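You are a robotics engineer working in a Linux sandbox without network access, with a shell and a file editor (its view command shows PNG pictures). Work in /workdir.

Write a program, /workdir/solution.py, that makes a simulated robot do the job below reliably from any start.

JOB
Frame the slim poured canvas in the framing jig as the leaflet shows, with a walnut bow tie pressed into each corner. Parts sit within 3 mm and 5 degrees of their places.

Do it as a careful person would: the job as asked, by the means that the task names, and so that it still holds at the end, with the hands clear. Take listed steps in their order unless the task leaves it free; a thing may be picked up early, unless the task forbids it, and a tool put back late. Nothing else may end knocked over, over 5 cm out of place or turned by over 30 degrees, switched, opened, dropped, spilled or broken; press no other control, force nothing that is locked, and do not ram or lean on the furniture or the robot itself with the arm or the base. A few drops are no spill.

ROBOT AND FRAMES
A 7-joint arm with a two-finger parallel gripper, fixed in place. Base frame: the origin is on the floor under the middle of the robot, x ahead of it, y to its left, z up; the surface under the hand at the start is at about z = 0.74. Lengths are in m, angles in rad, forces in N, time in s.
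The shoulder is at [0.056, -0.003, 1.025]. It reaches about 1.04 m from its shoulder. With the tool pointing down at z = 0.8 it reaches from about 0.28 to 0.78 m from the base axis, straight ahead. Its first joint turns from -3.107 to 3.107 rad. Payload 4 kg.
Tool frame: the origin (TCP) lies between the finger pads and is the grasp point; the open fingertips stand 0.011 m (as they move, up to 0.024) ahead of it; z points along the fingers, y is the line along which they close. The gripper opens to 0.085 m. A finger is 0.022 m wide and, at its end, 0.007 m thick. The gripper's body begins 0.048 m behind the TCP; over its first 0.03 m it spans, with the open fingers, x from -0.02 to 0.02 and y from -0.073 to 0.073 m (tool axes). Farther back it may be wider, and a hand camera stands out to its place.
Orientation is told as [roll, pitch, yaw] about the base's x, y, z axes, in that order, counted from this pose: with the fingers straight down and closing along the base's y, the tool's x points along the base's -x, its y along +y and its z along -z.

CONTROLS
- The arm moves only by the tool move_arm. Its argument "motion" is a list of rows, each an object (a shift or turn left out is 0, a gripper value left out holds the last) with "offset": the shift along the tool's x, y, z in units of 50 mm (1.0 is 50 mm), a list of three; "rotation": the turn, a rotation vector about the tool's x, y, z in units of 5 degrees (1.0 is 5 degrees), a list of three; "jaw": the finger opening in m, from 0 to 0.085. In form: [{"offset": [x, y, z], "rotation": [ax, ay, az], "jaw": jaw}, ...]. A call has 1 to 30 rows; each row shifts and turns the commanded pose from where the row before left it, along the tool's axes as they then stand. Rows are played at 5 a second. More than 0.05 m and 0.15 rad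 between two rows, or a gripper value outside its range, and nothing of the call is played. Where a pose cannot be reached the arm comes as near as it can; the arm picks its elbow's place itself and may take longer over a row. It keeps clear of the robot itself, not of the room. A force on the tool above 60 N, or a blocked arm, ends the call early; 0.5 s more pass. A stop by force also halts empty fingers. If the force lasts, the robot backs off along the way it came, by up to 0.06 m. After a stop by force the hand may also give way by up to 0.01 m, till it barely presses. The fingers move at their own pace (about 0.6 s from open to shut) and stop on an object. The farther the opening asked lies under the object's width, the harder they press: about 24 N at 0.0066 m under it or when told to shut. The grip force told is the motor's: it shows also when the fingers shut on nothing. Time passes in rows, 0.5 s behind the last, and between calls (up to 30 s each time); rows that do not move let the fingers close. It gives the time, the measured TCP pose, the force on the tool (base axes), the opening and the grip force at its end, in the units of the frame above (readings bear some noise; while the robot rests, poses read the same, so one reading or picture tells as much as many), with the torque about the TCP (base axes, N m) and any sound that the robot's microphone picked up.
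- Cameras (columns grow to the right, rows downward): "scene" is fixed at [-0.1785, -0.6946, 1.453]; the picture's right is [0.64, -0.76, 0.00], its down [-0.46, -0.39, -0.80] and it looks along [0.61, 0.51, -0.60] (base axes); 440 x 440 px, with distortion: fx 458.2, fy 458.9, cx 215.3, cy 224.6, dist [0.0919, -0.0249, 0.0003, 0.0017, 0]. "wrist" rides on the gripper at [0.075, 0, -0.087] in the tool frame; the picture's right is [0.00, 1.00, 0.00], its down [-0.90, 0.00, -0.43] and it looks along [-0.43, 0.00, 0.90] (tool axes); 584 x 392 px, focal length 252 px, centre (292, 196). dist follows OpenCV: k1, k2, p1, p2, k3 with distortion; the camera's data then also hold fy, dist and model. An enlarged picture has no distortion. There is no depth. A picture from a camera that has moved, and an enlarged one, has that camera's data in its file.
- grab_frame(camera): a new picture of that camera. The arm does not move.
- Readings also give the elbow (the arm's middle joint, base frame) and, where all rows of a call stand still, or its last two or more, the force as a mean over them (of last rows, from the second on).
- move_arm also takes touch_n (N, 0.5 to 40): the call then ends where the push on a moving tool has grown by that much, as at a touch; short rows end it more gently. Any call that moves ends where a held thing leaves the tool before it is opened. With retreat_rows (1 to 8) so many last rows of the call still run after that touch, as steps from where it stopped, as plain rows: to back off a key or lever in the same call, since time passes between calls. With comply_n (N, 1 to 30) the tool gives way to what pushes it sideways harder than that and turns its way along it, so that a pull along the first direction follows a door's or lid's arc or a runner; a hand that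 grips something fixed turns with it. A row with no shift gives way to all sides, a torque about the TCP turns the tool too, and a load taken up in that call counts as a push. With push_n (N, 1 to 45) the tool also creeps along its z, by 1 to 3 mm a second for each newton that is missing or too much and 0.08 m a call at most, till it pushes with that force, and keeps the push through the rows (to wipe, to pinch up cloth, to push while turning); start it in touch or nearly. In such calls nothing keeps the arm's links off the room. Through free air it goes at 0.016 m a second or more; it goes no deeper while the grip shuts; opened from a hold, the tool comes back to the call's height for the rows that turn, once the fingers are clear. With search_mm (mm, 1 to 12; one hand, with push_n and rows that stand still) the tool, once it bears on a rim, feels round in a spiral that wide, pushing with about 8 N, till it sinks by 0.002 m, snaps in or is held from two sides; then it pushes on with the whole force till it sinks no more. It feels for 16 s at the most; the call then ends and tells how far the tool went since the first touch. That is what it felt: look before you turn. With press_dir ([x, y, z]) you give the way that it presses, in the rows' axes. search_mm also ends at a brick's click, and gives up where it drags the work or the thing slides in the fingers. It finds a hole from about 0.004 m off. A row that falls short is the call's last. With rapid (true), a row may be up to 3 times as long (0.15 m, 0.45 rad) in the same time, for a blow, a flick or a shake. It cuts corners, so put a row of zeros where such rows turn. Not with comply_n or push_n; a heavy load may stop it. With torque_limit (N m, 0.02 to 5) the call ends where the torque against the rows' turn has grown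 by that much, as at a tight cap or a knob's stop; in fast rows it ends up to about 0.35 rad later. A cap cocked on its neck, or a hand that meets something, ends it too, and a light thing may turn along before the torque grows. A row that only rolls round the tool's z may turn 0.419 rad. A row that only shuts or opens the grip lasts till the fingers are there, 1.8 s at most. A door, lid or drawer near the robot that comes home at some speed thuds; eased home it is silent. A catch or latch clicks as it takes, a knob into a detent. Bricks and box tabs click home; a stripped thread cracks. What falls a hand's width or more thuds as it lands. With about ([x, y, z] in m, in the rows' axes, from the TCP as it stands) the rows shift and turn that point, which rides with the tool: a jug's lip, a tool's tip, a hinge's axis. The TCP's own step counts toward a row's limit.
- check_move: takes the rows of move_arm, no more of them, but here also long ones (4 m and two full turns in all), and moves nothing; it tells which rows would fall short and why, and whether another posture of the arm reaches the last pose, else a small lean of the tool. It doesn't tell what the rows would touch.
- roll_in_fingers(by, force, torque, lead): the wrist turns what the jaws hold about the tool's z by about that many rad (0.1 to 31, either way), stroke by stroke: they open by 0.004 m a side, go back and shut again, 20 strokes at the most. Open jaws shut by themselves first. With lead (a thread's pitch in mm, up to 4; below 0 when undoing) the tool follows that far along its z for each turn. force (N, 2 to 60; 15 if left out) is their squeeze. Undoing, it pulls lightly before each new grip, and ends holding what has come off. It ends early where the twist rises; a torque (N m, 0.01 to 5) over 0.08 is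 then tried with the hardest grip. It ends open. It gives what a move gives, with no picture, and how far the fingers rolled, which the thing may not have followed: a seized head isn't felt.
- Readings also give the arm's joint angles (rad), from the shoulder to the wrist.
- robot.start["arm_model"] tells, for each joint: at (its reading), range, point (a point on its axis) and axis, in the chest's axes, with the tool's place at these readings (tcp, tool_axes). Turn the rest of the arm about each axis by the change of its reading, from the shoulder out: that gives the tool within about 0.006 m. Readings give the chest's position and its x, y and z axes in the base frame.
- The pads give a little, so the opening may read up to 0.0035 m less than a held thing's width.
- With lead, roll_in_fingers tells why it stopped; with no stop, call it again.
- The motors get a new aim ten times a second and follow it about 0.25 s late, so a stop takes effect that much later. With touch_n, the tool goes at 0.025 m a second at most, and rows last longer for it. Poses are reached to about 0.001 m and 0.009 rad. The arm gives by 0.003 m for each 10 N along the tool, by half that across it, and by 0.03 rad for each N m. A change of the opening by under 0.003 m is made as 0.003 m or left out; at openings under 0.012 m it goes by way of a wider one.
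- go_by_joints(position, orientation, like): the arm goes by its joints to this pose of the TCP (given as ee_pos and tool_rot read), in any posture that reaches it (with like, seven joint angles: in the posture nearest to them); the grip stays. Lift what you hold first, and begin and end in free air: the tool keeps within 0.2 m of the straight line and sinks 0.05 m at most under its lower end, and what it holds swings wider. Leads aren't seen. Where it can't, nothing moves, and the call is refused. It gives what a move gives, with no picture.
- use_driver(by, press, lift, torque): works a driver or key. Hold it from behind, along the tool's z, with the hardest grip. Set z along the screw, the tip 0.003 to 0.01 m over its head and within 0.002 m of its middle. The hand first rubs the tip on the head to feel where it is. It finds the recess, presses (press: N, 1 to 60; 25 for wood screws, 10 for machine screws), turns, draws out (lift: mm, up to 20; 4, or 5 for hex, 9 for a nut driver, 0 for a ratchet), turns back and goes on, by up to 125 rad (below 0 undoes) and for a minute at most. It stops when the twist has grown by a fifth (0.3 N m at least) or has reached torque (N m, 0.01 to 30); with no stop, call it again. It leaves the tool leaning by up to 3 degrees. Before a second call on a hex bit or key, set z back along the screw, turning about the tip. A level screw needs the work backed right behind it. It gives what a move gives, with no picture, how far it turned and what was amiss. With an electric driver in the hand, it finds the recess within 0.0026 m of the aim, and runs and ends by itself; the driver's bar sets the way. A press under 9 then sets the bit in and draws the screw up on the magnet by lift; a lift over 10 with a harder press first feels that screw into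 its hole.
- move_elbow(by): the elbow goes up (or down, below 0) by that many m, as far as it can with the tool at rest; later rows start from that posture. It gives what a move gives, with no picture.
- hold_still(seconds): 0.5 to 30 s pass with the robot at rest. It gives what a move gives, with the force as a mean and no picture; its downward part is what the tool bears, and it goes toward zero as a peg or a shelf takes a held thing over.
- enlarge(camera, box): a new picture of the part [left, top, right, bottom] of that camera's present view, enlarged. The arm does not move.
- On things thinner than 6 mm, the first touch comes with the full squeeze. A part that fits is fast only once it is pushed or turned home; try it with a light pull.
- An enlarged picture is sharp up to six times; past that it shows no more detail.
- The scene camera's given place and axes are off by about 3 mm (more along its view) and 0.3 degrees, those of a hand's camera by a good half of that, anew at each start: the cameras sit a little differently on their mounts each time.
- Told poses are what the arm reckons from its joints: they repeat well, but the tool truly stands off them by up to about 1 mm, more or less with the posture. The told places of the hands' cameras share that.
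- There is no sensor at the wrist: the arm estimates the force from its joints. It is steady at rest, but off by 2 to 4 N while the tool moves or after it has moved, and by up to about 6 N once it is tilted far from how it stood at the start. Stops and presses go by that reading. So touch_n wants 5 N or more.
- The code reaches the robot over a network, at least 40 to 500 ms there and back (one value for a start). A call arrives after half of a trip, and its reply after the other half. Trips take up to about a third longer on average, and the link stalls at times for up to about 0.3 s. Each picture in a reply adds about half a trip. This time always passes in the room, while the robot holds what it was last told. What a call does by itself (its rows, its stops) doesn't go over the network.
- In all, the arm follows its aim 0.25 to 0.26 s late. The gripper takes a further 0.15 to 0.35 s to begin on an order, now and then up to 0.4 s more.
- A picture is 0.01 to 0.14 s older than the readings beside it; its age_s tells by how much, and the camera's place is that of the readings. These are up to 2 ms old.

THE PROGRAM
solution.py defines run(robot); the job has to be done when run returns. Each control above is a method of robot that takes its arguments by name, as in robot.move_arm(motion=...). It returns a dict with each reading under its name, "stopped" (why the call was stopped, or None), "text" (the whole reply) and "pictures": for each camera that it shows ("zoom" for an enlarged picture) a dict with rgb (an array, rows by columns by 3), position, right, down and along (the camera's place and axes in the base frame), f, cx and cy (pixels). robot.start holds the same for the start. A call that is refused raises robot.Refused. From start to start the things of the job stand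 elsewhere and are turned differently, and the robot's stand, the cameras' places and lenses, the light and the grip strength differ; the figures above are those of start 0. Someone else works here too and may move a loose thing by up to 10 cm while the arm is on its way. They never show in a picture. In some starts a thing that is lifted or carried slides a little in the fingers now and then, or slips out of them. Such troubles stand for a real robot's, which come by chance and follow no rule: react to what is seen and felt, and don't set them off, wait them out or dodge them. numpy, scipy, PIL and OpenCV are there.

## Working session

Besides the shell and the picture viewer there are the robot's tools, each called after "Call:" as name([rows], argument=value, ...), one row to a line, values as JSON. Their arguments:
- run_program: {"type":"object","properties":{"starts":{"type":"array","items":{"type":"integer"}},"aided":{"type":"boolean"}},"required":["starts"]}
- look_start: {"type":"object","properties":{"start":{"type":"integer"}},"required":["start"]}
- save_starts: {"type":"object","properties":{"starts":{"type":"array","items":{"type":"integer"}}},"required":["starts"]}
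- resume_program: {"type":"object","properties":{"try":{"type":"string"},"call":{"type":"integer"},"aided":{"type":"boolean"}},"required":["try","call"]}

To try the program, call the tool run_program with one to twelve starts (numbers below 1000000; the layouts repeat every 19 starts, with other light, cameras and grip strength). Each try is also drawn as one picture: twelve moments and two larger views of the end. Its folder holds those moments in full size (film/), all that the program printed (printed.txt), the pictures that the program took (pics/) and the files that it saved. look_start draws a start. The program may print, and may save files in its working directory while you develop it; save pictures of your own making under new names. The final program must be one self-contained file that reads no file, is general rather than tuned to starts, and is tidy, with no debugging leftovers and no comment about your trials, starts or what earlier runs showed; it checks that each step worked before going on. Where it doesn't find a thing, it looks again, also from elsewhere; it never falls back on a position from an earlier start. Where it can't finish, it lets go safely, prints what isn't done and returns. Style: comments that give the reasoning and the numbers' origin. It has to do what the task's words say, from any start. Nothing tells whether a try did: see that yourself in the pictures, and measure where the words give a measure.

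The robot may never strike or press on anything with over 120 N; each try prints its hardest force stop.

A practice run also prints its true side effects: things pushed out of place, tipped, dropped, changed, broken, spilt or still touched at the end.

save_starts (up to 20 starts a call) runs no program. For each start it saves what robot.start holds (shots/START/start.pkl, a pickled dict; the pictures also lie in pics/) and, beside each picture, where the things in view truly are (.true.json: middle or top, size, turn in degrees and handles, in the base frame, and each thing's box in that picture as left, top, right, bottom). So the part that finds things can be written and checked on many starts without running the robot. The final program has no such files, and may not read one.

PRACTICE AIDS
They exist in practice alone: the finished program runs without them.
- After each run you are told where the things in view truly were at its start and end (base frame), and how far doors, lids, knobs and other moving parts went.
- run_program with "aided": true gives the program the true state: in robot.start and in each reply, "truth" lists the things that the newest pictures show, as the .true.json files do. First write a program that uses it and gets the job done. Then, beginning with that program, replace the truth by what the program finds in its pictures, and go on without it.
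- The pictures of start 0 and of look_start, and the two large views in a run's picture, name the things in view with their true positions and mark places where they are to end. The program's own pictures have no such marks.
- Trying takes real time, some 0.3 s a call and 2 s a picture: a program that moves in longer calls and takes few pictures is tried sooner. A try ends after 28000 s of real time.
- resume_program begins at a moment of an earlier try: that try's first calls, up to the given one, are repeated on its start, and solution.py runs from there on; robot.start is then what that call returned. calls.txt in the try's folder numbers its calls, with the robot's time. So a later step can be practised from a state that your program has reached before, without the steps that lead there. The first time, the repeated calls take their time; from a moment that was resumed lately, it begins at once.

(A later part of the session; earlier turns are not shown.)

Call:
run_program(starts=[1000,1001,1002,1003,1004,1005,1006,1007,1008,1009,1010,1011])

```text
start 1000: the program ran to its end; ended at 404 s after 264 calls; force stops 0; side effects: none; picture: runs/037_start1000/film.png
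truly, at the start (base frame, m): long frame bar middle [0.402, 0.262, 0.749], turned 128.0 degrees; short frame bar middle [0.46, -0.325, 0.749], turned -107.0 degrees; long frame bar middle [0.547, 0.228, 0.749], turned -96.0 degrees; short frame bar middle [0.273, -0.239, 0.749], turned 99.0 degrees; walnut bow tie middle [0.643, -0.296, 0.747], turned -179.0 degrees; walnut bow tie middle [0.68, -0.149, 0.747], turned -36.0 degrees; walnut bow tie middle [0.688, -0.194, 0.747], turned -127.0 degrees; walnut bow tie middle [0.546, -0.296, 0.747], turned -102.0 degrees; slim poured canvas middle [0.736, 0.32, 0.75], turned -3.0 degrees; frame leaflet middle [0.829, -0.012, 0.873], turned -86.0 degrees
truly, at the end (base frame, m): long frame bar middle [0.585, -0.079, 0.761], turned 90.0 degrees; short frame bar middle [0.545, -0.173, 0.761], turned 1.0 degrees; long frame bar middle [0.505, -0.08, 0.761], turned -90.0 degrees; short frame bar middle [0.545, 0.013, 0.761], turned -180.0 degrees; walnut bow tie middle [0.592, -0.178, 0.765], turned -135.0 degrees; walnut bow tie middle [0.499, -0.179, 0.765], turned 135.0 degrees; walnut bow tie middle [0.499, 0.019, 0.765], turned -135.0 degrees; walnut bow tie middle [0.591, 0.02, 0.765], turned 136.0 degrees; slim poured canvas middle [0.546, -0.08, 0.768], turned -90.0 degrees; frame leaflet middle [0.829, -0.012, 0.873], turned -86.0 degrees
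The canvas is framed.

start 1001: the program ran to its end; ended at 520 s after 338 calls; force stops 0; side effects: none; picture: runs/037_start1001/film.png
truly, at the start (base frame, m): long frame bar middle [0.372, 0.071, 0.749], turned 171.0 degrees; short frame bar middle [0.423, -0.337, 0.749], turned -15.0 degrees; long frame bar middle [0.353, -0.118, 0.749], turned -91.0 degrees; short frame bar middle [0.704, -0.539, 0.749], turned -140.0 degrees; walnut bow tie middle [0.561, -0.347, 0.747], turned -4.0 degrees; walnut bow tie middle [0.391, -0.475, 0.747], turned -114.0 degrees; walnut bow tie middle [0.53, -0.395, 0.747], turned 112.0 degrees; walnut bow tie middle [0.508, -0.653, 0.747], turned -128.0 degrees; slim poured canvas middle [0.583, 0.236, 0.75], turned -99.0 degrees
truly, at the end (base frame, m): long frame bar middle [0.585, -0.18, 0.761], turned 90.0 degrees; short frame bar middle [0.545, -0.087, 0.761], turned 180.0 degrees; long frame bar middle [0.505, -0.18, 0.761], turned -90.0 degrees; short frame bar middle [0.545, -0.273, 0.761], turned 0.0 degrees; walnut bow tie middle [0.499, -0.279, 0.765], turned -45.0 degrees; walnut bow tie middle [0.592, -0.279, 0.765], turned 44.0 degrees; walnut bow tie middle [0.499, -0.081, 0.765], turned -135.0 degrees; walnut bow tie middle [0.591, -0.081, 0.765], turned -45.0 degrees; slim poured canvas middle [0.545, -0.18, 0.768], turned -90.0 degrees; frame leaflet middle [0.78, -0.147, 0.873], turned -84.0 degrees
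The canvas is framed.
On the way: a part has slipped from the fingers

start 1002: the program ran to its end; ended at 378 s after 258 calls; force stops 0; side effects: none; picture: runs/037_start1002/film.png
truly, at the start (base frame, m): long frame bar middle [0.335, 0.382, 0.749], turned -105.0 degrees; short frame bar middle [0.379, 0.183, 0.749], turned -66.0 degrees; long frame bar middle [0.564, 0.402, 0.749], turned -68.0 degrees; short frame bar middle [0.459, -0.331, 0.749], turned -91.0 degrees; walnut bow tie middle [0.703, -0.274, 0.747], turned -74.0 degrees; walnut bow tie middle [0.348, -0.25, 0.747], turned -134.0 degrees; walnut bow tie middle [0.665, -0.254, 0.747], turned -175.0 degrees; walnut bow tie middle [0.405, -0.201, 0.747], turned -94.0 degrees; slim poured canvas middle [0.779, 0.394, 0.75], turned -119.0 degrees; frame leaflet middle [0.808, 0.065, 0.873], turned -96.0 degrees
truly, at the end (base frame, m): long frame bar middle [0.505, 0.069, 0.761], turned -90.0 degrees; short frame bar middle [0.545, -0.023, 0.761], turned 0.0 degrees; long frame bar middle [0.585, 0.07, 0.761], turned 90.0 degrees; short frame bar middle [0.546, 0.163, 0.761], turned -180.0 degrees; walnut bow tie middle [0.592, 0.169, 0.765], turned -44.0 degrees; walnut bow tie middle [0.5, 0.168, 0.765], turned -135.0 degrees; walnut bow tie middle [0.499, -0.03, 0.765], turned 136.0 degrees; walnut bow tie middle [0.591, -0.029, 0.765], turned -135.0 degrees; slim poured canvas middle [0.545, 0.07, 0.768], turned -90.0 degrees; frame leaflet middle [0.808, 0.065, 0.873], turned -96.0 degrees
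The canvas is framed.

start 1003: the program ran to its end; ended at 513 s after 354 calls; force stops 0; side effects: none; picture: runs/037_start1003/film.png
truly, at the start (base frame, m): long frame bar middle [0.584, 0.265, 0.749], turned -91.0 degrees; short frame bar middle [0.427, -0.409, 0.749], turned -86.0 degrees; long frame bar middle [0.493, 0.056, 0.749], turned -104.0 degrees; short frame bar middle [0.737, -0.412, 0.749], turned -93.0 degrees; walnut bow tie middle [0.669, -0.266, 0.747], turned -30.0 degrees; walnut bow tie middle [0.442, -0.181, 0.747], turned 6.0 degrees; walnut bow tie middle [0.649, -0.217, 0.747], turned -167.0 degrees; walnut bow tie middle [0.574, -0.251, 0.747], turned 108.0 degrees; slim poured canvas middle [0.713, 0.218, 0.75], turned 32.0 degrees
truly, at the end (base frame, m): long frame bar middle [0.605, -0.029, 0.761], turned -90.0 degrees; short frame bar middle [0.645, 0.063, 0.761], turned 180.0 degrees; long frame bar middle [0.685, -0.03, 0.761], turned 90.0 degrees; short frame bar middle [0.645, -0.123, 0.761], turned 0.0 degrees; walnut bow tie middle [0.691, -0.128, 0.765], turned 45.0 degrees; walnut bow tie middle [0.599, 0.07, 0.765], turned 42.0 degrees; walnut bow tie middle [0.692, 0.069, 0.765], turned 136.0 degrees; walnut bow tie middle [0.599, -0.129, 0.765], turned -45.0 degrees; slim poured canvas middle [0.646, -0.03, 0.768], turned -90.0 degrees; frame leaflet middle [0.926, -0.014, 0.873], turned -86.0 degrees
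The canvas is framed.
On the way: a part has slipped from the fingers

start 1004: the program ran to its end; ended at 775 s after 486 calls; force stops 0; side effects: none; picture: runs/037_start1004/film.png
truly, at the start (base frame, m): long frame bar middle [0.456, 0.203, 0.749], turned -111.0 degrees; short frame bar middle [0.664, -0.538, 0.749], turned -65.0 degrees; long frame bar middle [0.628, 0.149, 0.749], turned -88.0 degrees; short frame bar middle [0.336, -0.13, 0.749], turned 44.0 degrees; walnut bow tie middle [0.478, -0.486, 0.747], turned 5.0 degrees; walnut bow tie middle [0.436, -0.289, 0.747], turned -165.0 degrees; walnut bow tie middle [0.582, -0.335, 0.747], turned -70.0 degrees; walnut bow tie middle [0.4, -0.389, 0.747], turned -70.0 degrees; slim poured canvas middle [0.76, 0.236, 0.75], turned 116.0 degrees; frame leaflet middle [0.78, -0.14, 0.873], turned -91.0 degrees
truly, at the end (base frame, m): long frame bar middle [0.505, -0.13, 0.761], turned -90.0 degrees; short frame bar middle [0.545, -0.223, 0.761], turned 0.0 degrees; long frame bar middle [0.585, -0.13, 0.761], turned 90.0 degrees; short frame bar middle [0.546, -0.037, 0.761], turned -180.0 degrees; walnut bow tie middle [0.5, -0.031, 0.765], turned -134.0 degrees; walnut bow tie middle [0.499, -0.229, 0.765], turned -44.0 degrees; walnut bow tie middle [0.592, -0.031, 0.765], turned 135.0 degrees; walnut bow tie middle [0.591, -0.229, 0.765], turned 46.0 degrees; slim poured canvas middle [0.545, -0.13, 0.768], turned -90.0 degrees; frame leaflet middle [0.78, -0.14, 0.873], turned -91.0 degrees
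The canvas is framed.
On the way: a part has slipped from the fingers; the fingers missed a canvas

start 1005: the program ran to its end; ended at 423 s after 247 calls; force stops 0; side effects: none; picture: runs/037_start1005/film.png
truly, at the start (base frame, m): long frame bar middle [0.441, 0.44, 0.749], turned -112.0 degrees; short frame bar middle [0.458, 0.008, 0.749], turned -38.0 degrees; long frame bar middle [0.554, 0.465, 0.749], turned 87.0 degrees; short frame bar middle [0.726, -0.068, 0.749], turned -90.0 degrees; walnut bow tie middle [0.634, -0.119, 0.747], turned 0.0 degrees; walnut bow tie middle [0.694, -0.158, 0.747], turned -103.0 degrees; walnut bow tie middle [0.49, -0.074, 0.747], turned -147.0 degrees; walnut bow tie middle [0.659, -0.2, 0.747], turned -21.0 degrees; slim poured canvas middle [0.702, 0.4, 0.75], turned -46.0 degrees
truly, at the end (base frame, m): long frame bar middle [0.555, 0.12, 0.761], turned -90.0 degrees; short frame bar middle [0.595, 0.027, 0.761], turned 0.0 degrees; long frame bar middle [0.635, 0.12, 0.761], turned 90.0 degrees; short frame bar middle [0.595, 0.213, 0.761], turned -180.0 degrees; walnut bow tie middle [0.641, 0.219, 0.765], turned -44.0 degrees; walnut bow tie middle [0.641, 0.021, 0.765], turned -135.0 degrees; walnut bow tie middle [0.549, 0.021, 0.765], turned -45.0 degrees; walnut bow tie middle [0.548, 0.219, 0.765], turned -135.0 degrees; slim poured canvas middle [0.595, 0.12, 0.768], turned -90.0 degrees; frame leaflet middle [0.894, 0.031, 0.873], turned -92.0 degrees
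The canvas is framed.

start 1006: the program ran to its end; ended at 496 s after 347 calls; force stops 0; side effects: none; picture: runs/037_start1006/film.png
truly, at the start (base frame, m): long frame bar middle [0.449, 0.337, 0.749], turned 8.0 degrees; short frame bar middle [0.401, -0.148, 0.749], turned -74.0 degrees; long frame bar middle [0.729, 0.366, 0.749], turned 68.0 degrees; short frame bar middle [0.613, -0.302, 0.749], turned 26.0 degrees; walnut bow tie middle [0.456, 0.049, 0.747], turned 81.0 degrees; walnut bow tie middle [0.769, -0.233, 0.747], turned 93.0 degrees; walnut bow tie middle [0.468, -0.444, 0.747], turned 130.0 degrees; walnut bow tie middle [0.709, -0.139, 0.747], turned 16.0 degrees; slim poured canvas middle [0.707, 0.137, 0.75], turned -62.0 degrees
truly, at the end (base frame, m): long frame bar middle [0.555, -0.029, 0.761], turned -90.0 degrees; short frame bar middle [0.595, 0.063, 0.761], turned 180.0 degrees; long frame bar middle [0.635, -0.029, 0.761], turned 90.0 degrees; short frame bar middle [0.595, -0.123, 0.761], turned 0.0 degrees; walnut bow tie middle [0.641, 0.069, 0.765], turned 135.0 degrees; walnut bow tie middle [0.549, -0.128, 0.765], turned 135.0 degrees; walnut bow tie middle [0.641, -0.129, 0.765], turned -134.0 degrees; walnut bow tie middle [0.549, 0.069, 0.765], turned -135.0 degrees; slim poured canvas middle [0.595, -0.029, 0.768], turned -90.0 degrees; frame leaflet middle [0.9, -0.005, 0.873], turned -89.0 degrees
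The canvas is framed.
On the way: a part has slipped from the fingers

start 1007: the program ran to its end; ended at 352 s after 257 calls; force stops 0; side effects: none; picture: runs/037_start1007/film.png
truly, at the start (base frame, m): long frame bar middle [0.417, 0.21, 0.749], turned -39.0 degrees; short frame bar middle [0.347, -0.338, 0.749], turned -150.0 degrees; long frame bar middle [0.564, 0.214, 0.749], turned -89.0 degrees; short frame bar middle [0.35, -0.171, 0.749], turned 121.0 degrees; walnut bow tie middle [0.359, -0.551, 0.747], turned 46.0 degrees; walnut bow tie middle [0.483, -0.378, 0.747], turned -106.0 degrees; walnut bow tie middle [0.434, -0.508, 0.747], turned 2.0 degrees; walnut bow tie middle [0.524, -0.459, 0.747], turned 69.0 degrees; slim poured canvas middle [0.662, 0.223, 0.75], turned -111.0 degrees
truly, at the end (base frame, m): long frame bar middle [0.505, -0.131, 0.761], turned -90.0 degrees; short frame bar middle [0.545, -0.037, 0.761], turned 180.0 degrees; long frame bar middle [0.585, -0.131, 0.761], turned 90.0 degrees; short frame bar middle [0.545, -0.223, 0.761], turned 0.0 degrees; walnut bow tie middle [0.499, -0.23, 0.765], turned 135.0 degrees; walnut bow tie middle [0.591, -0.23, 0.765], turned -137.0 degrees; walnut bow tie middle [0.591, -0.032, 0.765], turned 135.0 degrees; walnut bow tie middle [0.499, -0.032, 0.765], turned 45.0 degrees; slim poured canvas middle [0.545, -0.13, 0.768], turned -90.0 degrees; frame leaflet middle [0.798, -0.25, 0.873], turned -91.0 degrees
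The canvas is framed.

start 1008: the program ran to its end; ended at 515 s after 346 calls; force stops 0; side effects: none; picture: runs/037_start1008/film.png
truly, at the start (base frame, m): long frame bar middle [0.389, 0.461, 0.749], turned -96.0 degrees; short frame bar middle [0.362, 0.051, 0.749], turned -8.0 degrees; long frame bar middle [0.516, 0.491, 0.749], turned -84.0 degrees; short frame bar middle [0.539, -0.081, 0.749], turned 90.0 degrees; walnut bow tie middle [0.762, -0.2, 0.747], turned 113.0 degrees; walnut bow tie middle [0.69, -0.017, 0.747], turned -171.0 degrees; walnut bow tie middle [0.585, -0.185, 0.747], turned -50.0 degrees; walnut bow tie middle [0.321, -0.109, 0.747], turned -13.0 degrees; slim poured canvas middle [0.632, 0.452, 0.75], turned 60.0 degrees
truly, at the end (base frame, m): long frame bar middle [0.505, 0.17, 0.761], turned -90.0 degrees; short frame bar middle [0.545, 0.263, 0.761], turned 180.0 degrees; long frame bar middle [0.586, 0.169, 0.761], turned 90.0 degrees; short frame bar middle [0.546, 0.076, 0.761], turned 0.0 degrees; walnut bow tie middle [0.5, 0.269, 0.765], turned 45.0 degrees; walnut bow tie middle [0.591, 0.268, 0.765], turned 135.0 degrees; walnut bow tie middle [0.499, 0.07, 0.765], turned -45.0 degrees; walnut bow tie middle [0.592, 0.07, 0.765], turned -135.0 degrees; slim poured canvas middle [0.544, 0.171, 0.768], turned -91.0 degrees; frame leaflet middle [0.844, 0.083, 0.873], turned -91.0 degrees
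The canvas is framed.
On the way: a part has slipped from the fingers; a bow tie is not where it was

start 1009: the program ran to its end; ended at 464 s after 261 calls; force stops 0; side effects: none; picture: runs/037_start1009/film.png
truly, at the start (base frame, m): long frame bar middle [0.351, 0.425, 0.749], turned 131.0 degrees; short frame bar middle [0.335, 0.162, 0.749], turned -101.0 degrees; long frame bar middle [0.565, 0.532, 0.749], turned 89.0 degrees; short frame bar middle [0.547, -0.18, 0.749], turned -81.0 degrees; walnut bow tie middle [0.465, -0.168, 0.747], turned 81.0 degrees; walnut bow tie middle [0.435, -0.26, 0.747], turned 151.0 degrees; walnut bow tie middle [0.68, -0.273, 0.747], turned -134.0 degrees; walnut bow tie middle [0.685, -0.097, 0.747], turned -87.0 degrees; slim poured canvas middle [0.737, 0.467, 0.75], turned 152.0 degrees
truly, at the end (base frame, m): long frame bar middle [0.505, 0.17, 0.761], turned -90.0 degrees; short frame bar middle [0.545, 0.263, 0.761], turned 180.0 degrees; long frame bar middle [0.586, 0.169, 0.761], turned 90.0 degrees; short frame bar middle [0.546, 0.076, 0.761], turned 0.0 degrees; walnut bow tie middle [0.591, 0.07, 0.765], turned 45.0 degrees; walnut bow tie middle [0.499, 0.071, 0.765], turned 136.0 degrees; walnut bow tie middle [0.592, 0.268, 0.765], turned 135.0 degrees; walnut bow tie middle [0.499, 0.269, 0.765], turned -135.0 degrees; slim poured canvas middle [0.546, 0.17, 0.768], turned -90.0 degrees; frame leaflet middle [0.851, 0.14, 0.873], turned -83.0 degrees
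The canvas is framed.

start 1010: the program ran to its end; ended at 498 s after 324 calls; force stops 0; side effects: none; picture: runs/037_start1010/film.png
truly, at the start (base frame, m): long frame bar middle [0.378, 0.082, 0.749], turned 178.0 degrees; short frame bar middle [0.412, -0.274, 0.749], turned -36.0 degrees; long frame bar middle [0.555, 0.159, 0.749], turned -91.0 degrees; short frame bar middle [0.42, -0.442, 0.749], turned -104.0 degrees; walnut bow tie middle [0.62, -0.671, 0.747], turned -102.0 degrees; walnut bow tie middle [0.566, -0.359, 0.747], turned -133.0 degrees; walnut bow tie middle [0.674, -0.162, 0.747], turned 120.0 degrees; walnut bow tie middle [0.601, -0.41, 0.747], turned 66.0 degrees; slim poured canvas middle [0.68, 0.086, 0.75], turned 89.0 degrees
truly, at the end (base frame, m): long frame bar middle [0.505, -0.179, 0.761], turned -90.0 degrees; short frame bar middle [0.546, -0.273, 0.761], turned 0.0 degrees; long frame bar middle [0.585, -0.179, 0.761], turned 90.0 degrees; short frame bar middle [0.545, -0.087, 0.761], turned 180.0 degrees; walnut bow tie middle [0.5, -0.279, 0.765], turned 135.0 degrees; walnut bow tie middle [0.499, -0.08, 0.765], turned -137.0 degrees; walnut bow tie middle [0.591, -0.278, 0.765], turned 45.0 degrees; walnut bow tie middle [0.591, -0.08, 0.765], turned -45.0 degrees; slim poured canvas middle [0.545, -0.18, 0.768], turned -90.0 degrees; frame leaflet middle [0.845, -0.243, 0.873], turned -81.0 degrees
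The canvas is framed.
On the way: a bow tie is not where it was

start 1011: the program ran to its end; ended at 525 s after 357 calls; force stops 0; side effects: none; picture: runs/037_start1011/film.png
truly, at the start (base frame, m): long frame bar middle [0.371, 0.21, 0.749], turned -129.0 degrees; short frame bar middle [0.452, 0.002, 0.749], turned -100.0 degrees; long frame bar middle [0.522, 0.247, 0.749], turned -87.0 degrees; short frame bar middle [0.616, -0.278, 0.749], turned -135.0 degrees; walnut bow tie middle [0.444, -0.344, 0.747], turned -58.0 degrees; walnut bow tie middle [0.728, -0.413, 0.747], turned 133.0 degrees; walnut bow tie middle [0.336, -0.113, 0.747], turned 104.0 degrees; walnut bow tie middle [0.626, -0.377, 0.747], turned 144.0 degrees; slim poured canvas middle [0.81, 0.254, 0.75], turned 1.0 degrees
truly, at the end (base frame, m): long frame bar middle [0.635, -0.03, 0.761], turned 90.0 degrees; short frame bar middle [0.596, 0.063, 0.761], turned -180.0 degrees; long frame bar middle [0.555, -0.03, 0.761], turned -90.0 degrees; short frame bar middle [0.595, -0.123, 0.761], turned 0.0 degrees; walnut bow tie middle [0.55, 0.069, 0.765], turned -135.0 degrees; walnut bow tie middle [0.549, -0.129, 0.765], turned 135.0 degrees; walnut bow tie middle [0.641, -0.129, 0.765], turned -135.0 degrees; walnut bow tie middle [0.642, 0.07, 0.765], turned -45.0 degrees; slim poured canvas middle [0.596, -0.03, 0.768], turned -90.0 degrees; frame leaflet middle [0.854, -0.107, 0.873], turned -84.0 degrees
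The canvas is framed.
On the way: a part has slipped from the fingers
```

```bash
cd /workdir && md5sum solution.py; for r in runs/037_*; do echo $r $(grep -ci "thud" $r/calls.txt) $(cat $r/printed.txt | tr '\n' ' '); done; head -3 runs/037_start1004/calls.txt | cut -c1-200
```

```text
7c188ceea2af70a2a31433397310628f  solution.py
runs/037_start1000 0 The canvas is framed.
runs/037_start1001 0 The canvas is framed. On the way: a part has slipped from the fingers
runs/037_start1002 0 The canvas is framed.
runs/037_start1003 0 The canvas is framed. On the way: a part has slipped from the fingers
runs/037_start1004 0 The canvas is framed. On the way: a part has slipped from the fingers; the fingers missed a canvas
runs/037_start1005 0 The canvas is framed.
runs/037_start1006 0 The canvas is framed. On the way: a part has slipped from the fingers
runs/037_start1007 0 The canvas is framed.
runs/037_start1008 0 The canvas is framed. On the way: a part has slipped from the fingers; a bow tie is not where it was
runs/037_start1009 0 The canvas is framed.
runs/037_start1010 0 The canvas is framed. On the way: a bow tie is not where it was
runs/037_start1011 0 The canvas is framed. On the way: a part has slipped from the fingers
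1 1.2 s move_arm
2 4.3 s move_arm
3 8.2 s move_arm
```

View /workdir/runs/037_start1004/film.png

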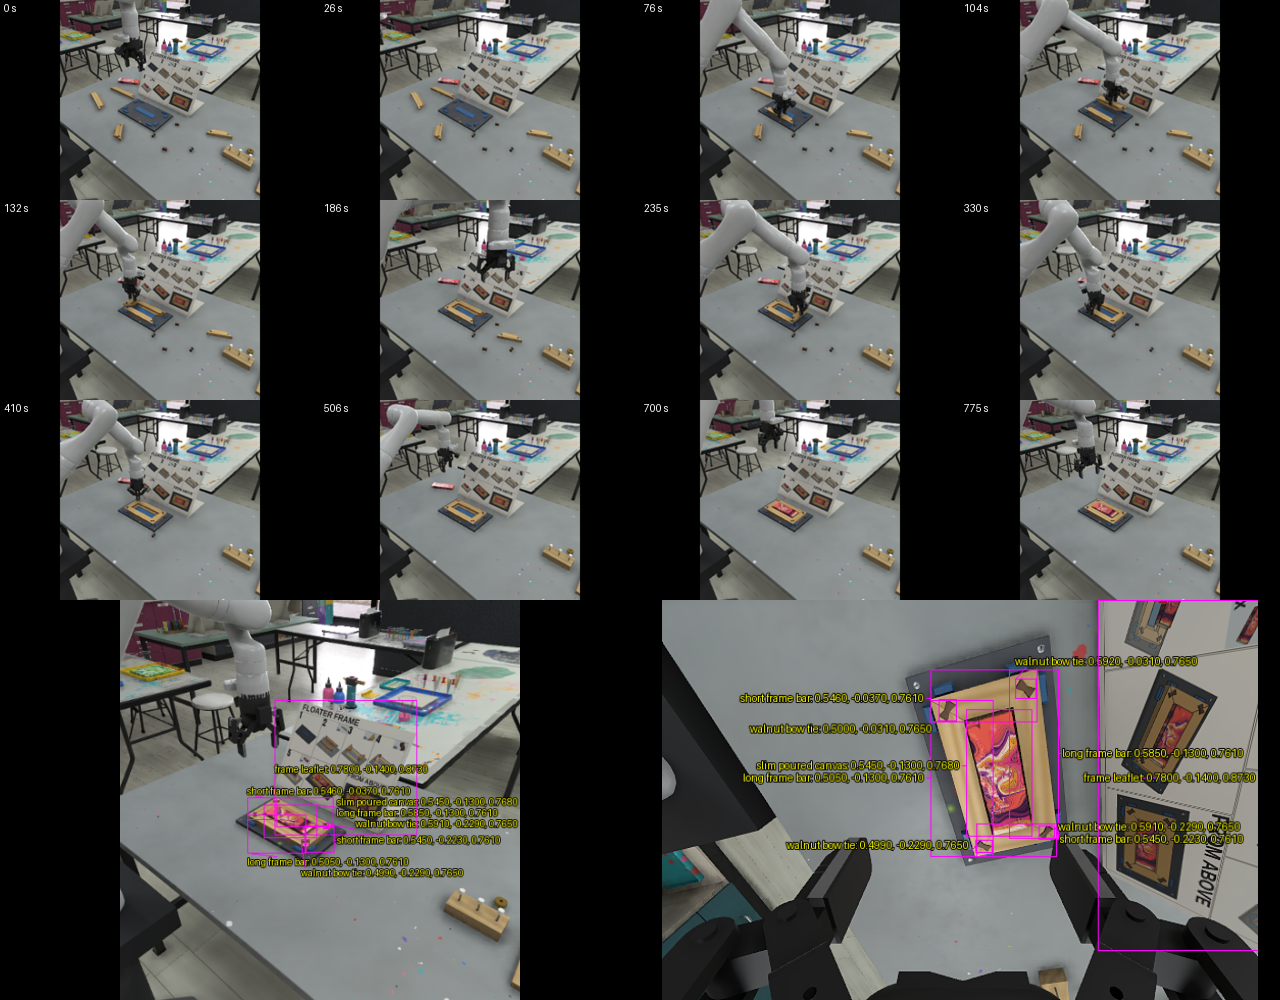

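```bash
cd /workdir && md5sum solution.py && wc -l solution.py && ls runs | tail -20
```

```text
7c188ceea2af70a2a31433397310628f  solution.py
1840 solution.py
034_start228
034_start229
034_start230
034_start231
034_start232
034_start233
035_start222
036_start222
037_start1000
037_start1001
037_start1002
037_start1003
037_start1004
037_start1005
037_start1006
037_start1007
037_start1008
037_start1009
037_start1010
037_start1011
```

Call:
run_program(starts=[1012,1013,1014,1015,1016,1017,1018], aided=false)

```text
start 1012: the program ran to its end; ended at 1095 s after 546 calls; force stops 0; side effects: none; picture: runs/038_start1012/film.png
truly, at the start (base frame, m): long frame bar middle [0.388, 0.038, 0.749], turned -49.0 degrees; short frame bar middle [0.445, -0.378, 0.749], turned 143.0 degrees; long frame bar middle [0.636, 0.192, 0.749], turned -101.0 degrees; short frame bar middle [0.407, -0.195, 0.749], turned 135.0 degrees; walnut bow tie middle [0.581, -0.487, 0.747], turned -141.0 degrees; walnut bow tie middle [0.707, -0.339, 0.747], turned 141.0 degrees; walnut bow tie middle [0.534, -0.468, 0.747], turned 18.0 degrees; walnut bow tie middle [0.793, -0.471, 0.747], turned 81.0 degrees; slim poured canvas middle [0.849, 0.198, 0.75], turned -64.0 degrees; frame leaflet middle [0.882, -0.149, 0.873], turned -93.0 degrees
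truly, at the end (base frame, m): long frame bar middle [0.555, -0.131, 0.761], turned -90.0 degrees; short frame bar middle [0.595, -0.037, 0.761], turned 180.0 degrees; long frame bar middle [0.635, -0.131, 0.761], turned 90.0 degrees; short frame bar middle [0.595, -0.224, 0.761], turned 0.0 degrees; walnut bow tie middle [0.549, -0.032, 0.765], turned -135.0 degrees; walnut bow tie middle [0.641, -0.032, 0.765], turned -45.0 degrees; walnut bow tie middle [0.641, -0.23, 0.765], turned 42.0 degrees; walnut bow tie middle [0.549, -0.23, 0.765], turned 135.0 degrees; slim poured canvas middle [0.595, -0.13, 0.768], turned -90.0 degrees; frame leaflet middle [0.882, -0.149, 0.873], turned -93.0 degrees
The canvas is framed.
On the way: a part has slipped from the fingers

start 1013: the program ran to its end; ended at 511 s after 327 calls; force stops 0; side effects: none; picture: runs/038_start1013/film.png
truly, at the start (base frame, m): long frame bar middle [0.351, 0.014, 0.749], turned 50.0 degrees; short frame bar middle [0.361, -0.309, 0.749], turned 74.0 degrees; long frame bar middle [0.584, 0.016, 0.749], turned -5.0 degrees; short frame bar middle [0.685, -0.46, 0.749], turned -88.0 degrees; walnut bow tie middle [0.616, -0.401, 0.747], turned -93.0 degrees; walnut bow tie middle [0.587, -0.592, 0.747], turned 0.0 degrees; walnut bow tie middle [0.542, -0.507, 0.747], turned -38.0 degrees; walnut bow tie middle [0.403, -0.509, 0.747], turned 135.0 degrees; slim poured canvas middle [0.561, 0.126, 0.75], turned -154.0 degrees; frame leaflet middle [0.85, -0.176, 0.873], turned -95.0 degrees
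truly, at the end (base frame, m): long frame bar middle [0.505, -0.18, 0.761], turned -90.0 degrees; short frame bar middle [0.545, -0.087, 0.761], turned 180.0 degrees; long frame bar middle [0.585, -0.18, 0.761], turned 90.0 degrees; short frame bar middle [0.544, -0.274, 0.761], turned 0.0 degrees; walnut bow tie middle [0.499, -0.081, 0.765], turned -135.0 degrees; walnut bow tie middle [0.498, -0.279, 0.765], turned 135.0 degrees; walnut bow tie middle [0.591, -0.081, 0.765], turned 135.0 degrees; walnut bow tie middle [0.59, -0.28, 0.765], turned 45.0 degrees; slim poured canvas middle [0.545, -0.181, 0.768], turned -90.0 degrees; frame leaflet middle [0.85, -0.176, 0.873], turned -95.0 degrees
The canvas is framed.

start 1014: the program ran to its end; ended at 711 s after 475 calls; force stops 0; side effects: none; picture: runs/038_start1014/film.png
truly, at the start (base frame, m): long frame bar middle [0.377, 0.165, 0.749], turned 147.0 degrees; short frame bar middle [0.322, -0.062, 0.749], turned 75.0 degrees; long frame bar middle [0.582, 0.247, 0.749], turned -91.0 degrees; short frame bar middle [0.5, -0.326, 0.749], turned 32.0 degrees; walnut bow tie middle [0.607, -0.396, 0.747], turned -130.0 degrees; walnut bow tie middle [0.415, -0.158, 0.747], turned -173.0 degrees; walnut bow tie middle [0.618, -0.332, 0.747], turned 31.0 degrees; walnut bow tie middle [0.673, -0.078, 0.747], turned -35.0 degrees; slim poured canvas middle [0.74, 0.221, 0.75], turned 116.0 degrees
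truly, at the end (base frame, m): long frame bar middle [0.505, -0.08, 0.761], turned -90.0 degrees; short frame bar middle [0.545, -0.173, 0.761], turned 0.0 degrees; long frame bar middle [0.585, -0.08, 0.761], turned 90.0 degrees; short frame bar middle [0.545, 0.013, 0.761], turned 180.0 degrees; walnut bow tie middle [0.499, 0.02, 0.765], turned -135.0 degrees; walnut bow tie middle [0.591, 0.019, 0.765], turned -45.0 degrees; walnut bow tie middle [0.591, -0.179, 0.765], turned -137.0 degrees; walnut bow tie middle [0.499, -0.179, 0.765], turned 136.0 degrees; slim poured canvas middle [0.546, -0.079, 0.768], turned -90.0 degrees; frame leaflet middle [0.819, -0.147, 0.873], turned -90.0 degrees
The canvas is framed.
On the way: a part has slipped from the fingers

start 1015: the program ran to its end; ended at 546 s after 406 calls; force stops 0; side effects: none; picture: runs/038_start1015/film.png
truly, at the start (base frame, m): long frame bar middle [0.38, 0.109, 0.749], turned -112.0 degrees; short frame bar middle [0.363, -0.18, 0.749], turned 51.0 degrees; long frame bar middle [0.597, 0.216, 0.749], turned -102.0 degrees; short frame bar middle [0.406, -0.537, 0.749], turned -96.0 degrees; walnut bow tie middle [0.566, -0.385, 0.747], turned 102.0 degrees; walnut bow tie middle [0.732, -0.431, 0.747], turned -174.0 degrees; walnut bow tie middle [0.537, -0.308, 0.747], turned -1.0 degrees; walnut bow tie middle [0.62, -0.428, 0.747], turned -15.0 degrees; slim poured canvas middle [0.741, 0.217, 0.75], turned -70.0 degrees
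truly, at the end (base frame, m): long frame bar middle [0.585, -0.079, 0.761], turned 90.0 degrees; short frame bar middle [0.545, 0.013, 0.761], turned 180.0 degrees; long frame bar middle [0.505, -0.079, 0.761], turned -90.0 degrees; short frame bar middle [0.545, -0.173, 0.761], turned 0.0 degrees; walnut bow tie middle [0.499, 0.02, 0.765], turned 45.0 degrees; walnut bow tie middle [0.499, -0.178, 0.765], turned -45.0 degrees; walnut bow tie middle [0.591, -0.178, 0.765], turned -136.0 degrees; walnut bow tie middle [0.591, 0.02, 0.765], turned 135.0 degrees; slim poured canvas middle [0.545, -0.078, 0.768], turned -90.0 degrees; frame leaflet middle [0.82, -0.142, 0.873], turned -84.0 degrees
The canvas is framed.
On the way: a bow tie does not go into its pocket

start 1016: the program ran to its end; ended at 434 s after 296 calls; force stops 0; side effects: none; picture: runs/038_start1016/film.png
truly, at the start (base frame, m): long frame bar middle [0.381, 0.184, 0.749], turned 97.0 degrees; short frame bar middle [0.754, -0.449, 0.749], turned 101.0 degrees; long frame bar middle [0.567, 0.266, 0.749], turned 61.0 degrees; short frame bar middle [0.487, -0.274, 0.749], turned -134.0 degrees; walnut bow tie middle [0.414, -0.045, 0.747], turned -96.0 degrees; walnut bow tie middle [0.73, -0.211, 0.747], turned 2.0 degrees; walnut bow tie middle [0.373, -0.051, 0.747], turned 168.0 degrees; walnut bow tie middle [0.582, -0.427, 0.747], turned -79.0 degrees; slim poured canvas middle [0.768, 0.23, 0.75], turned -15.0 degrees
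truly, at the end (base frame, m): long frame bar middle [0.555, -0.031, 0.761], turned -90.0 degrees; short frame bar middle [0.596, -0.124, 0.761], turned 0.0 degrees; long frame bar middle [0.635, -0.031, 0.761], turned 90.0 degrees; short frame bar middle [0.595, 0.063, 0.761], turned 180.0 degrees; walnut bow tie middle [0.641, 0.068, 0.765], turned -45.0 degrees; walnut bow tie middle [0.549, 0.068, 0.765], turned 45.0 degrees; walnut bow tie middle [0.55, -0.13, 0.765], turned -44.0 degrees; walnut bow tie middle [0.641, -0.13, 0.765], turned 46.0 degrees; slim poured canvas middle [0.595, -0.03, 0.768], turned -90.0 degrees; frame leaflet middle [0.896, -0.053, 0.873], turned -86.0 degrees
The canvas is framed.
On the way: a bow tie is not where it was

start 1017: the program ran to its end; ended at 539 s after 350 calls; force stops 0; side effects: none; picture: runs/038_start1017/film.png
truly, at the start (base frame, m): long frame bar middle [0.371, 0.034, 0.749], turned -68.0 degrees; short frame bar middle [0.48, -0.046, 0.749], turned 89.0 degrees; long frame bar middle [0.538, 0.253, 0.749], turned -73.0 degrees; short frame bar middle [0.351, -0.22, 0.749], turned 169.0 degrees; walnut bow tie middle [0.563, -0.327, 0.747], turned -98.0 degrees; walnut bow tie middle [0.711, -0.404, 0.747], turned 97.0 degrees; walnut bow tie middle [0.546, -0.376, 0.747], turned 169.0 degrees; walnut bow tie middle [0.407, -0.592, 0.747], turned 16.0 degrees; slim poured canvas middle [0.789, 0.235, 0.75], turned -5.0 degrees; frame leaflet middle [0.816, -0.081, 0.873], turned -92.0 degrees
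truly, at the end (base frame, m): long frame bar middle [0.635, -0.13, 0.761], turned 90.0 degrees; short frame bar middle [0.595, -0.223, 0.761], turned 0.0 degrees; long frame bar middle [0.554, -0.13, 0.761], turned -90.0 degrees; short frame bar middle [0.595, -0.037, 0.761], turned 180.0 degrees; walnut bow tie middle [0.549, -0.031, 0.765], turned 43.0 degrees; walnut bow tie middle [0.548, -0.229, 0.765], turned 135.0 degrees; walnut bow tie middle [0.641, -0.228, 0.765], turned -136.0 degrees; walnut bow tie middle [0.641, -0.03, 0.765], turned 135.0 degrees; slim poured canvas middle [0.595, -0.13, 0.768], turned -90.0 degrees; frame leaflet middle [0.816, -0.081, 0.873], turned -92.0 degrees
The canvas is framed.
On the way: a part has slipped from the fingers

start 1018: the program ran to its end; ended at 475 s after 337 calls; force stops 0; side effects: none; picture: runs/038_start1018/film.png
truly, at the start (base frame, m): long frame bar middle [0.491, 0.166, 0.749], turned -95.0 degrees; short frame bar middle [0.675, -0.257, 0.749], turned 175.0 degrees; long frame bar middle [0.66, 0.221, 0.749], turned -101.0 degrees; short frame bar middle [0.726, -0.506, 0.749], turned -95.0 degrees; walnut bow tie middle [0.539, -0.266, 0.747], turned 20.0 degrees; walnut bow tie middle [0.356, -0.461, 0.747], turned -81.0 degrees; walnut bow tie middle [0.585, -0.483, 0.747], turned 34.0 degrees; walnut bow tie middle [0.508, -0.405, 0.747], turned -22.0 degrees; slim poured canvas middle [0.814, 0.247, 0.75], turned 27.0 degrees; frame leaflet middle [0.883, -0.101, 0.873], turned -84.0 degrees
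truly, at the end (base frame, m): long frame bar middle [0.635, -0.08, 0.761], turned 90.0 degrees; short frame bar middle [0.595, 0.013, 0.761], turned 180.0 degrees; long frame bar middle [0.555, -0.081, 0.761], turned -90.0 degrees; short frame bar middle [0.595, -0.174, 0.761], turned 0.0 degrees; walnut bow tie middle [0.641, 0.019, 0.765], turned -45.0 degrees; walnut bow tie middle [0.641, -0.179, 0.765], turned -136.0 degrees; walnut bow tie middle [0.549, 0.018, 0.765], turned 44.0 degrees; walnut bow tie middle [0.548, -0.179, 0.765], turned -45.0 degrees; slim poured canvas middle [0.595, -0.08, 0.768], turned -90.0 degrees; frame leaflet middle [0.883, -0.101, 0.873], turned -84.0 degrees
The canvas is framed.
```

View /workdir/runs/038_start1012/film.png

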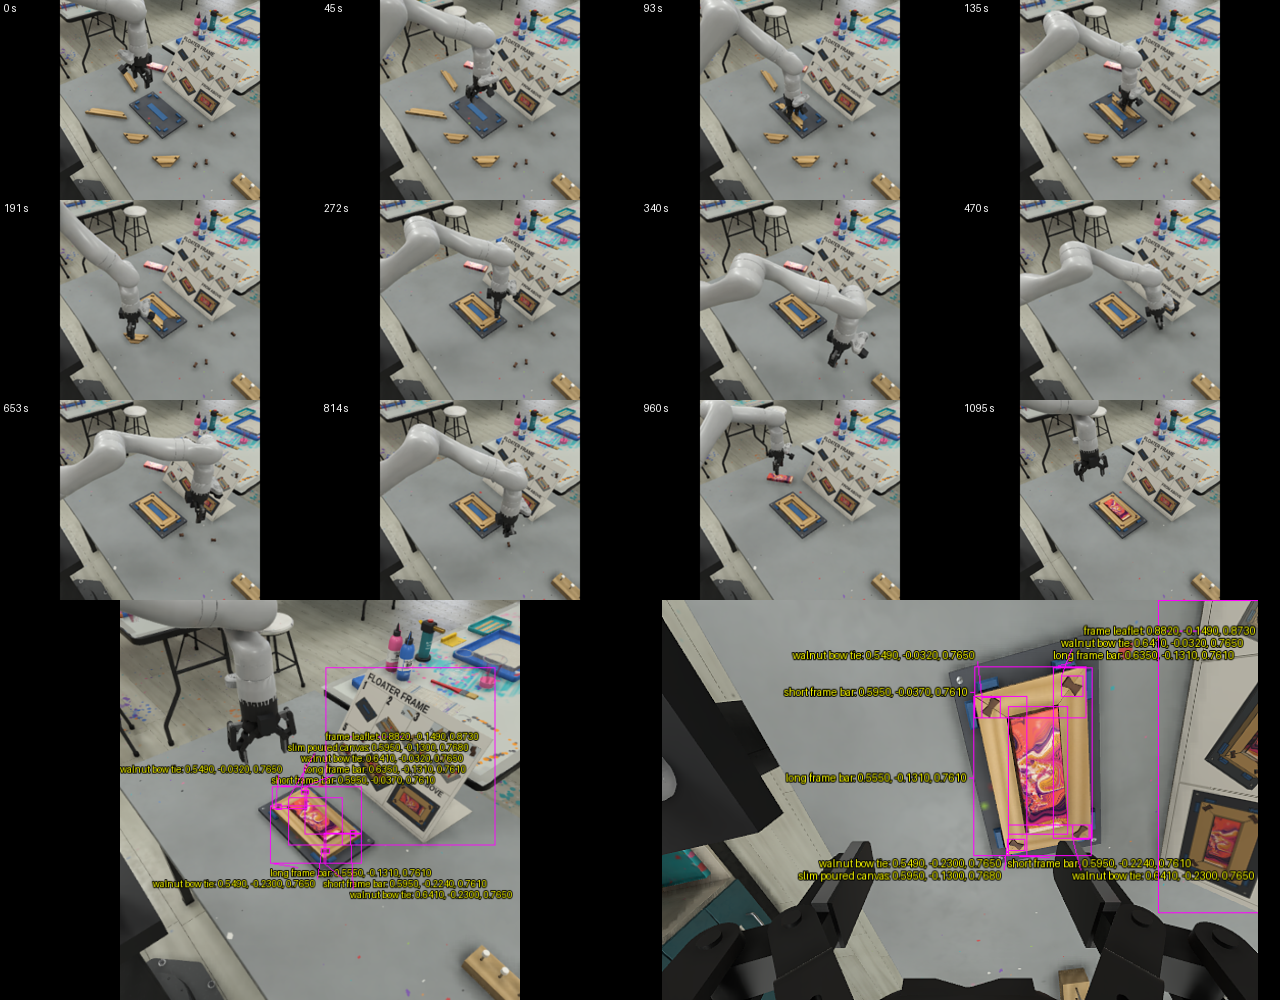

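View /workdir/runs/038_start1015/film.png

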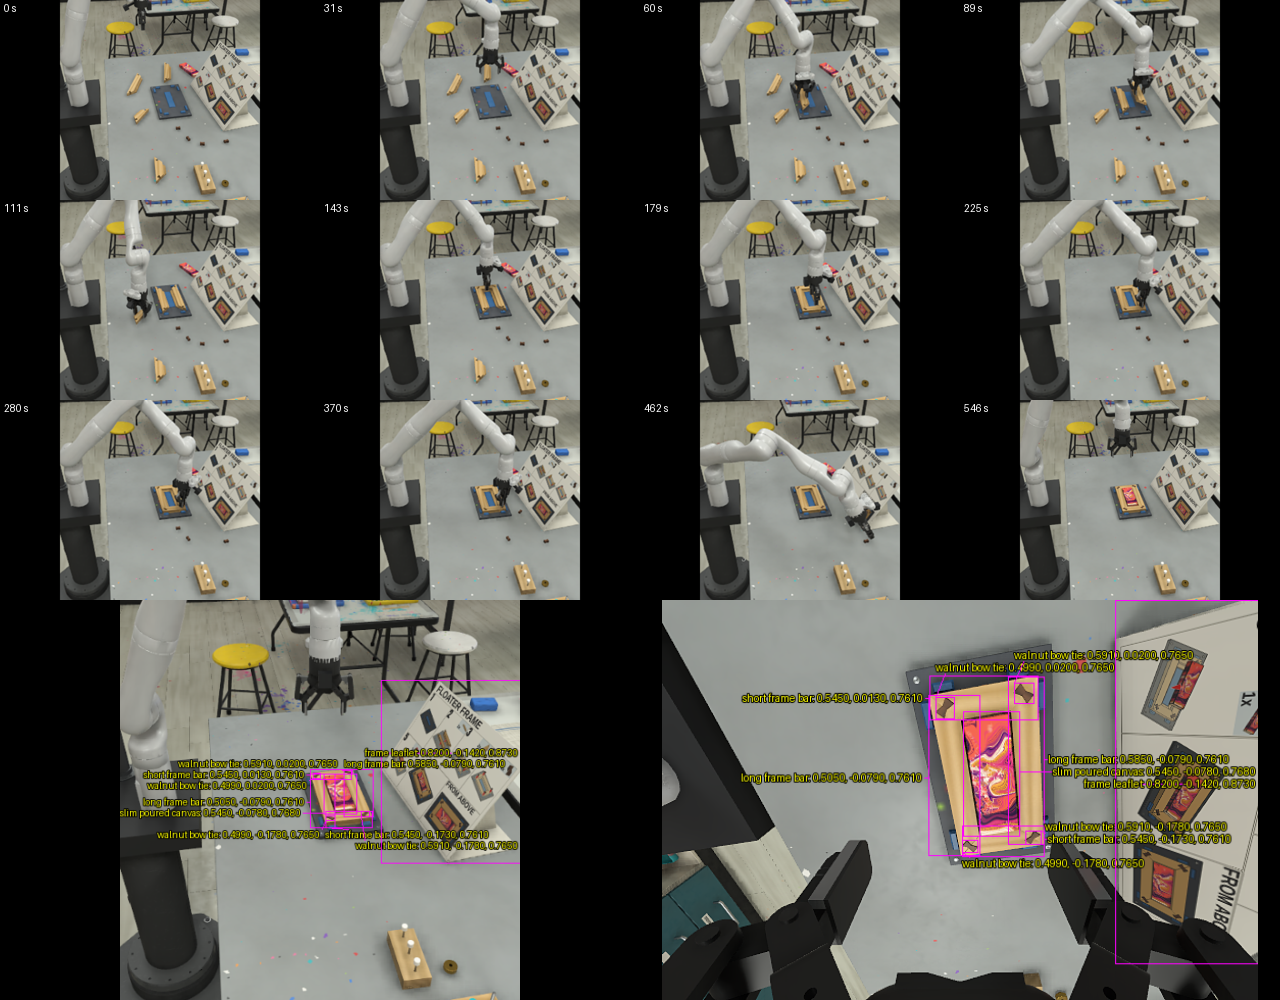

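```bash
cd /workdir && ls runs/038_start1012 && for d in runs/037_start10* runs/038_start10*; do echo "== $d: $(tr '\n' '|' < $d/printed.txt)"; done; cat dev/ok.py | head -60
```

```text
calls.txt
film
film.png
pics
printed.txt
solution.py
== runs/037_start1000: The canvas is framed.|
== runs/037_start1001: The canvas is framed.|On the way: a part has slipped from the fingers|
== runs/037_start1002: The canvas is framed.|
== runs/037_start1003: The canvas is framed.|On the way: a part has slipped from the fingers|
== runs/037_start1004: The canvas is framed.|On the way: a part has slipped from the fingers; the fingers missed a canvas|
== runs/037_start1005: The canvas is framed.|
== runs/037_start1006: The canvas is framed.|On the way: a part has slipped from the fingers|
== runs/037_start1007: The canvas is framed.|
== runs/037_start1008: The canvas is framed.|On the way: a part has slipped from the fingers; a bow tie is not where it was|
== runs/037_start1009: The canvas is framed.|
== runs/037_start1010: The canvas is framed.|On the way: a bow tie is not where it was|
== runs/037_start1011: The canvas is framed.|On the way: a part has slipped from the fingers|
== runs/038_start1012: The canvas is framed.|On the way: a part has slipped from the fingers|
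== runs/038_start1013: The canvas is framed.|
== runs/038_start1014: The canvas is framed.|On the way: a part has slipped from the fingers|
== runs/038_start1015: The canvas is framed.|On the way: a bow tie does not go into its pocket|
== runs/038_start1016: The canvas is framed.|On the way: a bow tie is not where it was|
== runs/038_start1017: The canvas is framed.|On the way: a part has slipped from the fingers|
== runs/038_start1018: The canvas is framed.|
import sys,glob,re
for run in sorted(glob.glob(f'runs/{sys.argv[1]}_*')):
    N=open(run+'/notes.txt').read()
    P=[float(l.split('] ')[1].split()[0]) for l in N.split('\n') if 'peck' in l]
    print(run[5:],'pecks',len(P),'shifts',N.count(' shift '),'drags',N.count(' drag '),'exam',N.count('examine'),'none',N.count('nothing'),[l.replace('SURPRISE ','')[:40] for l in N.split('\n') if 'SURPRISE' in l])
```

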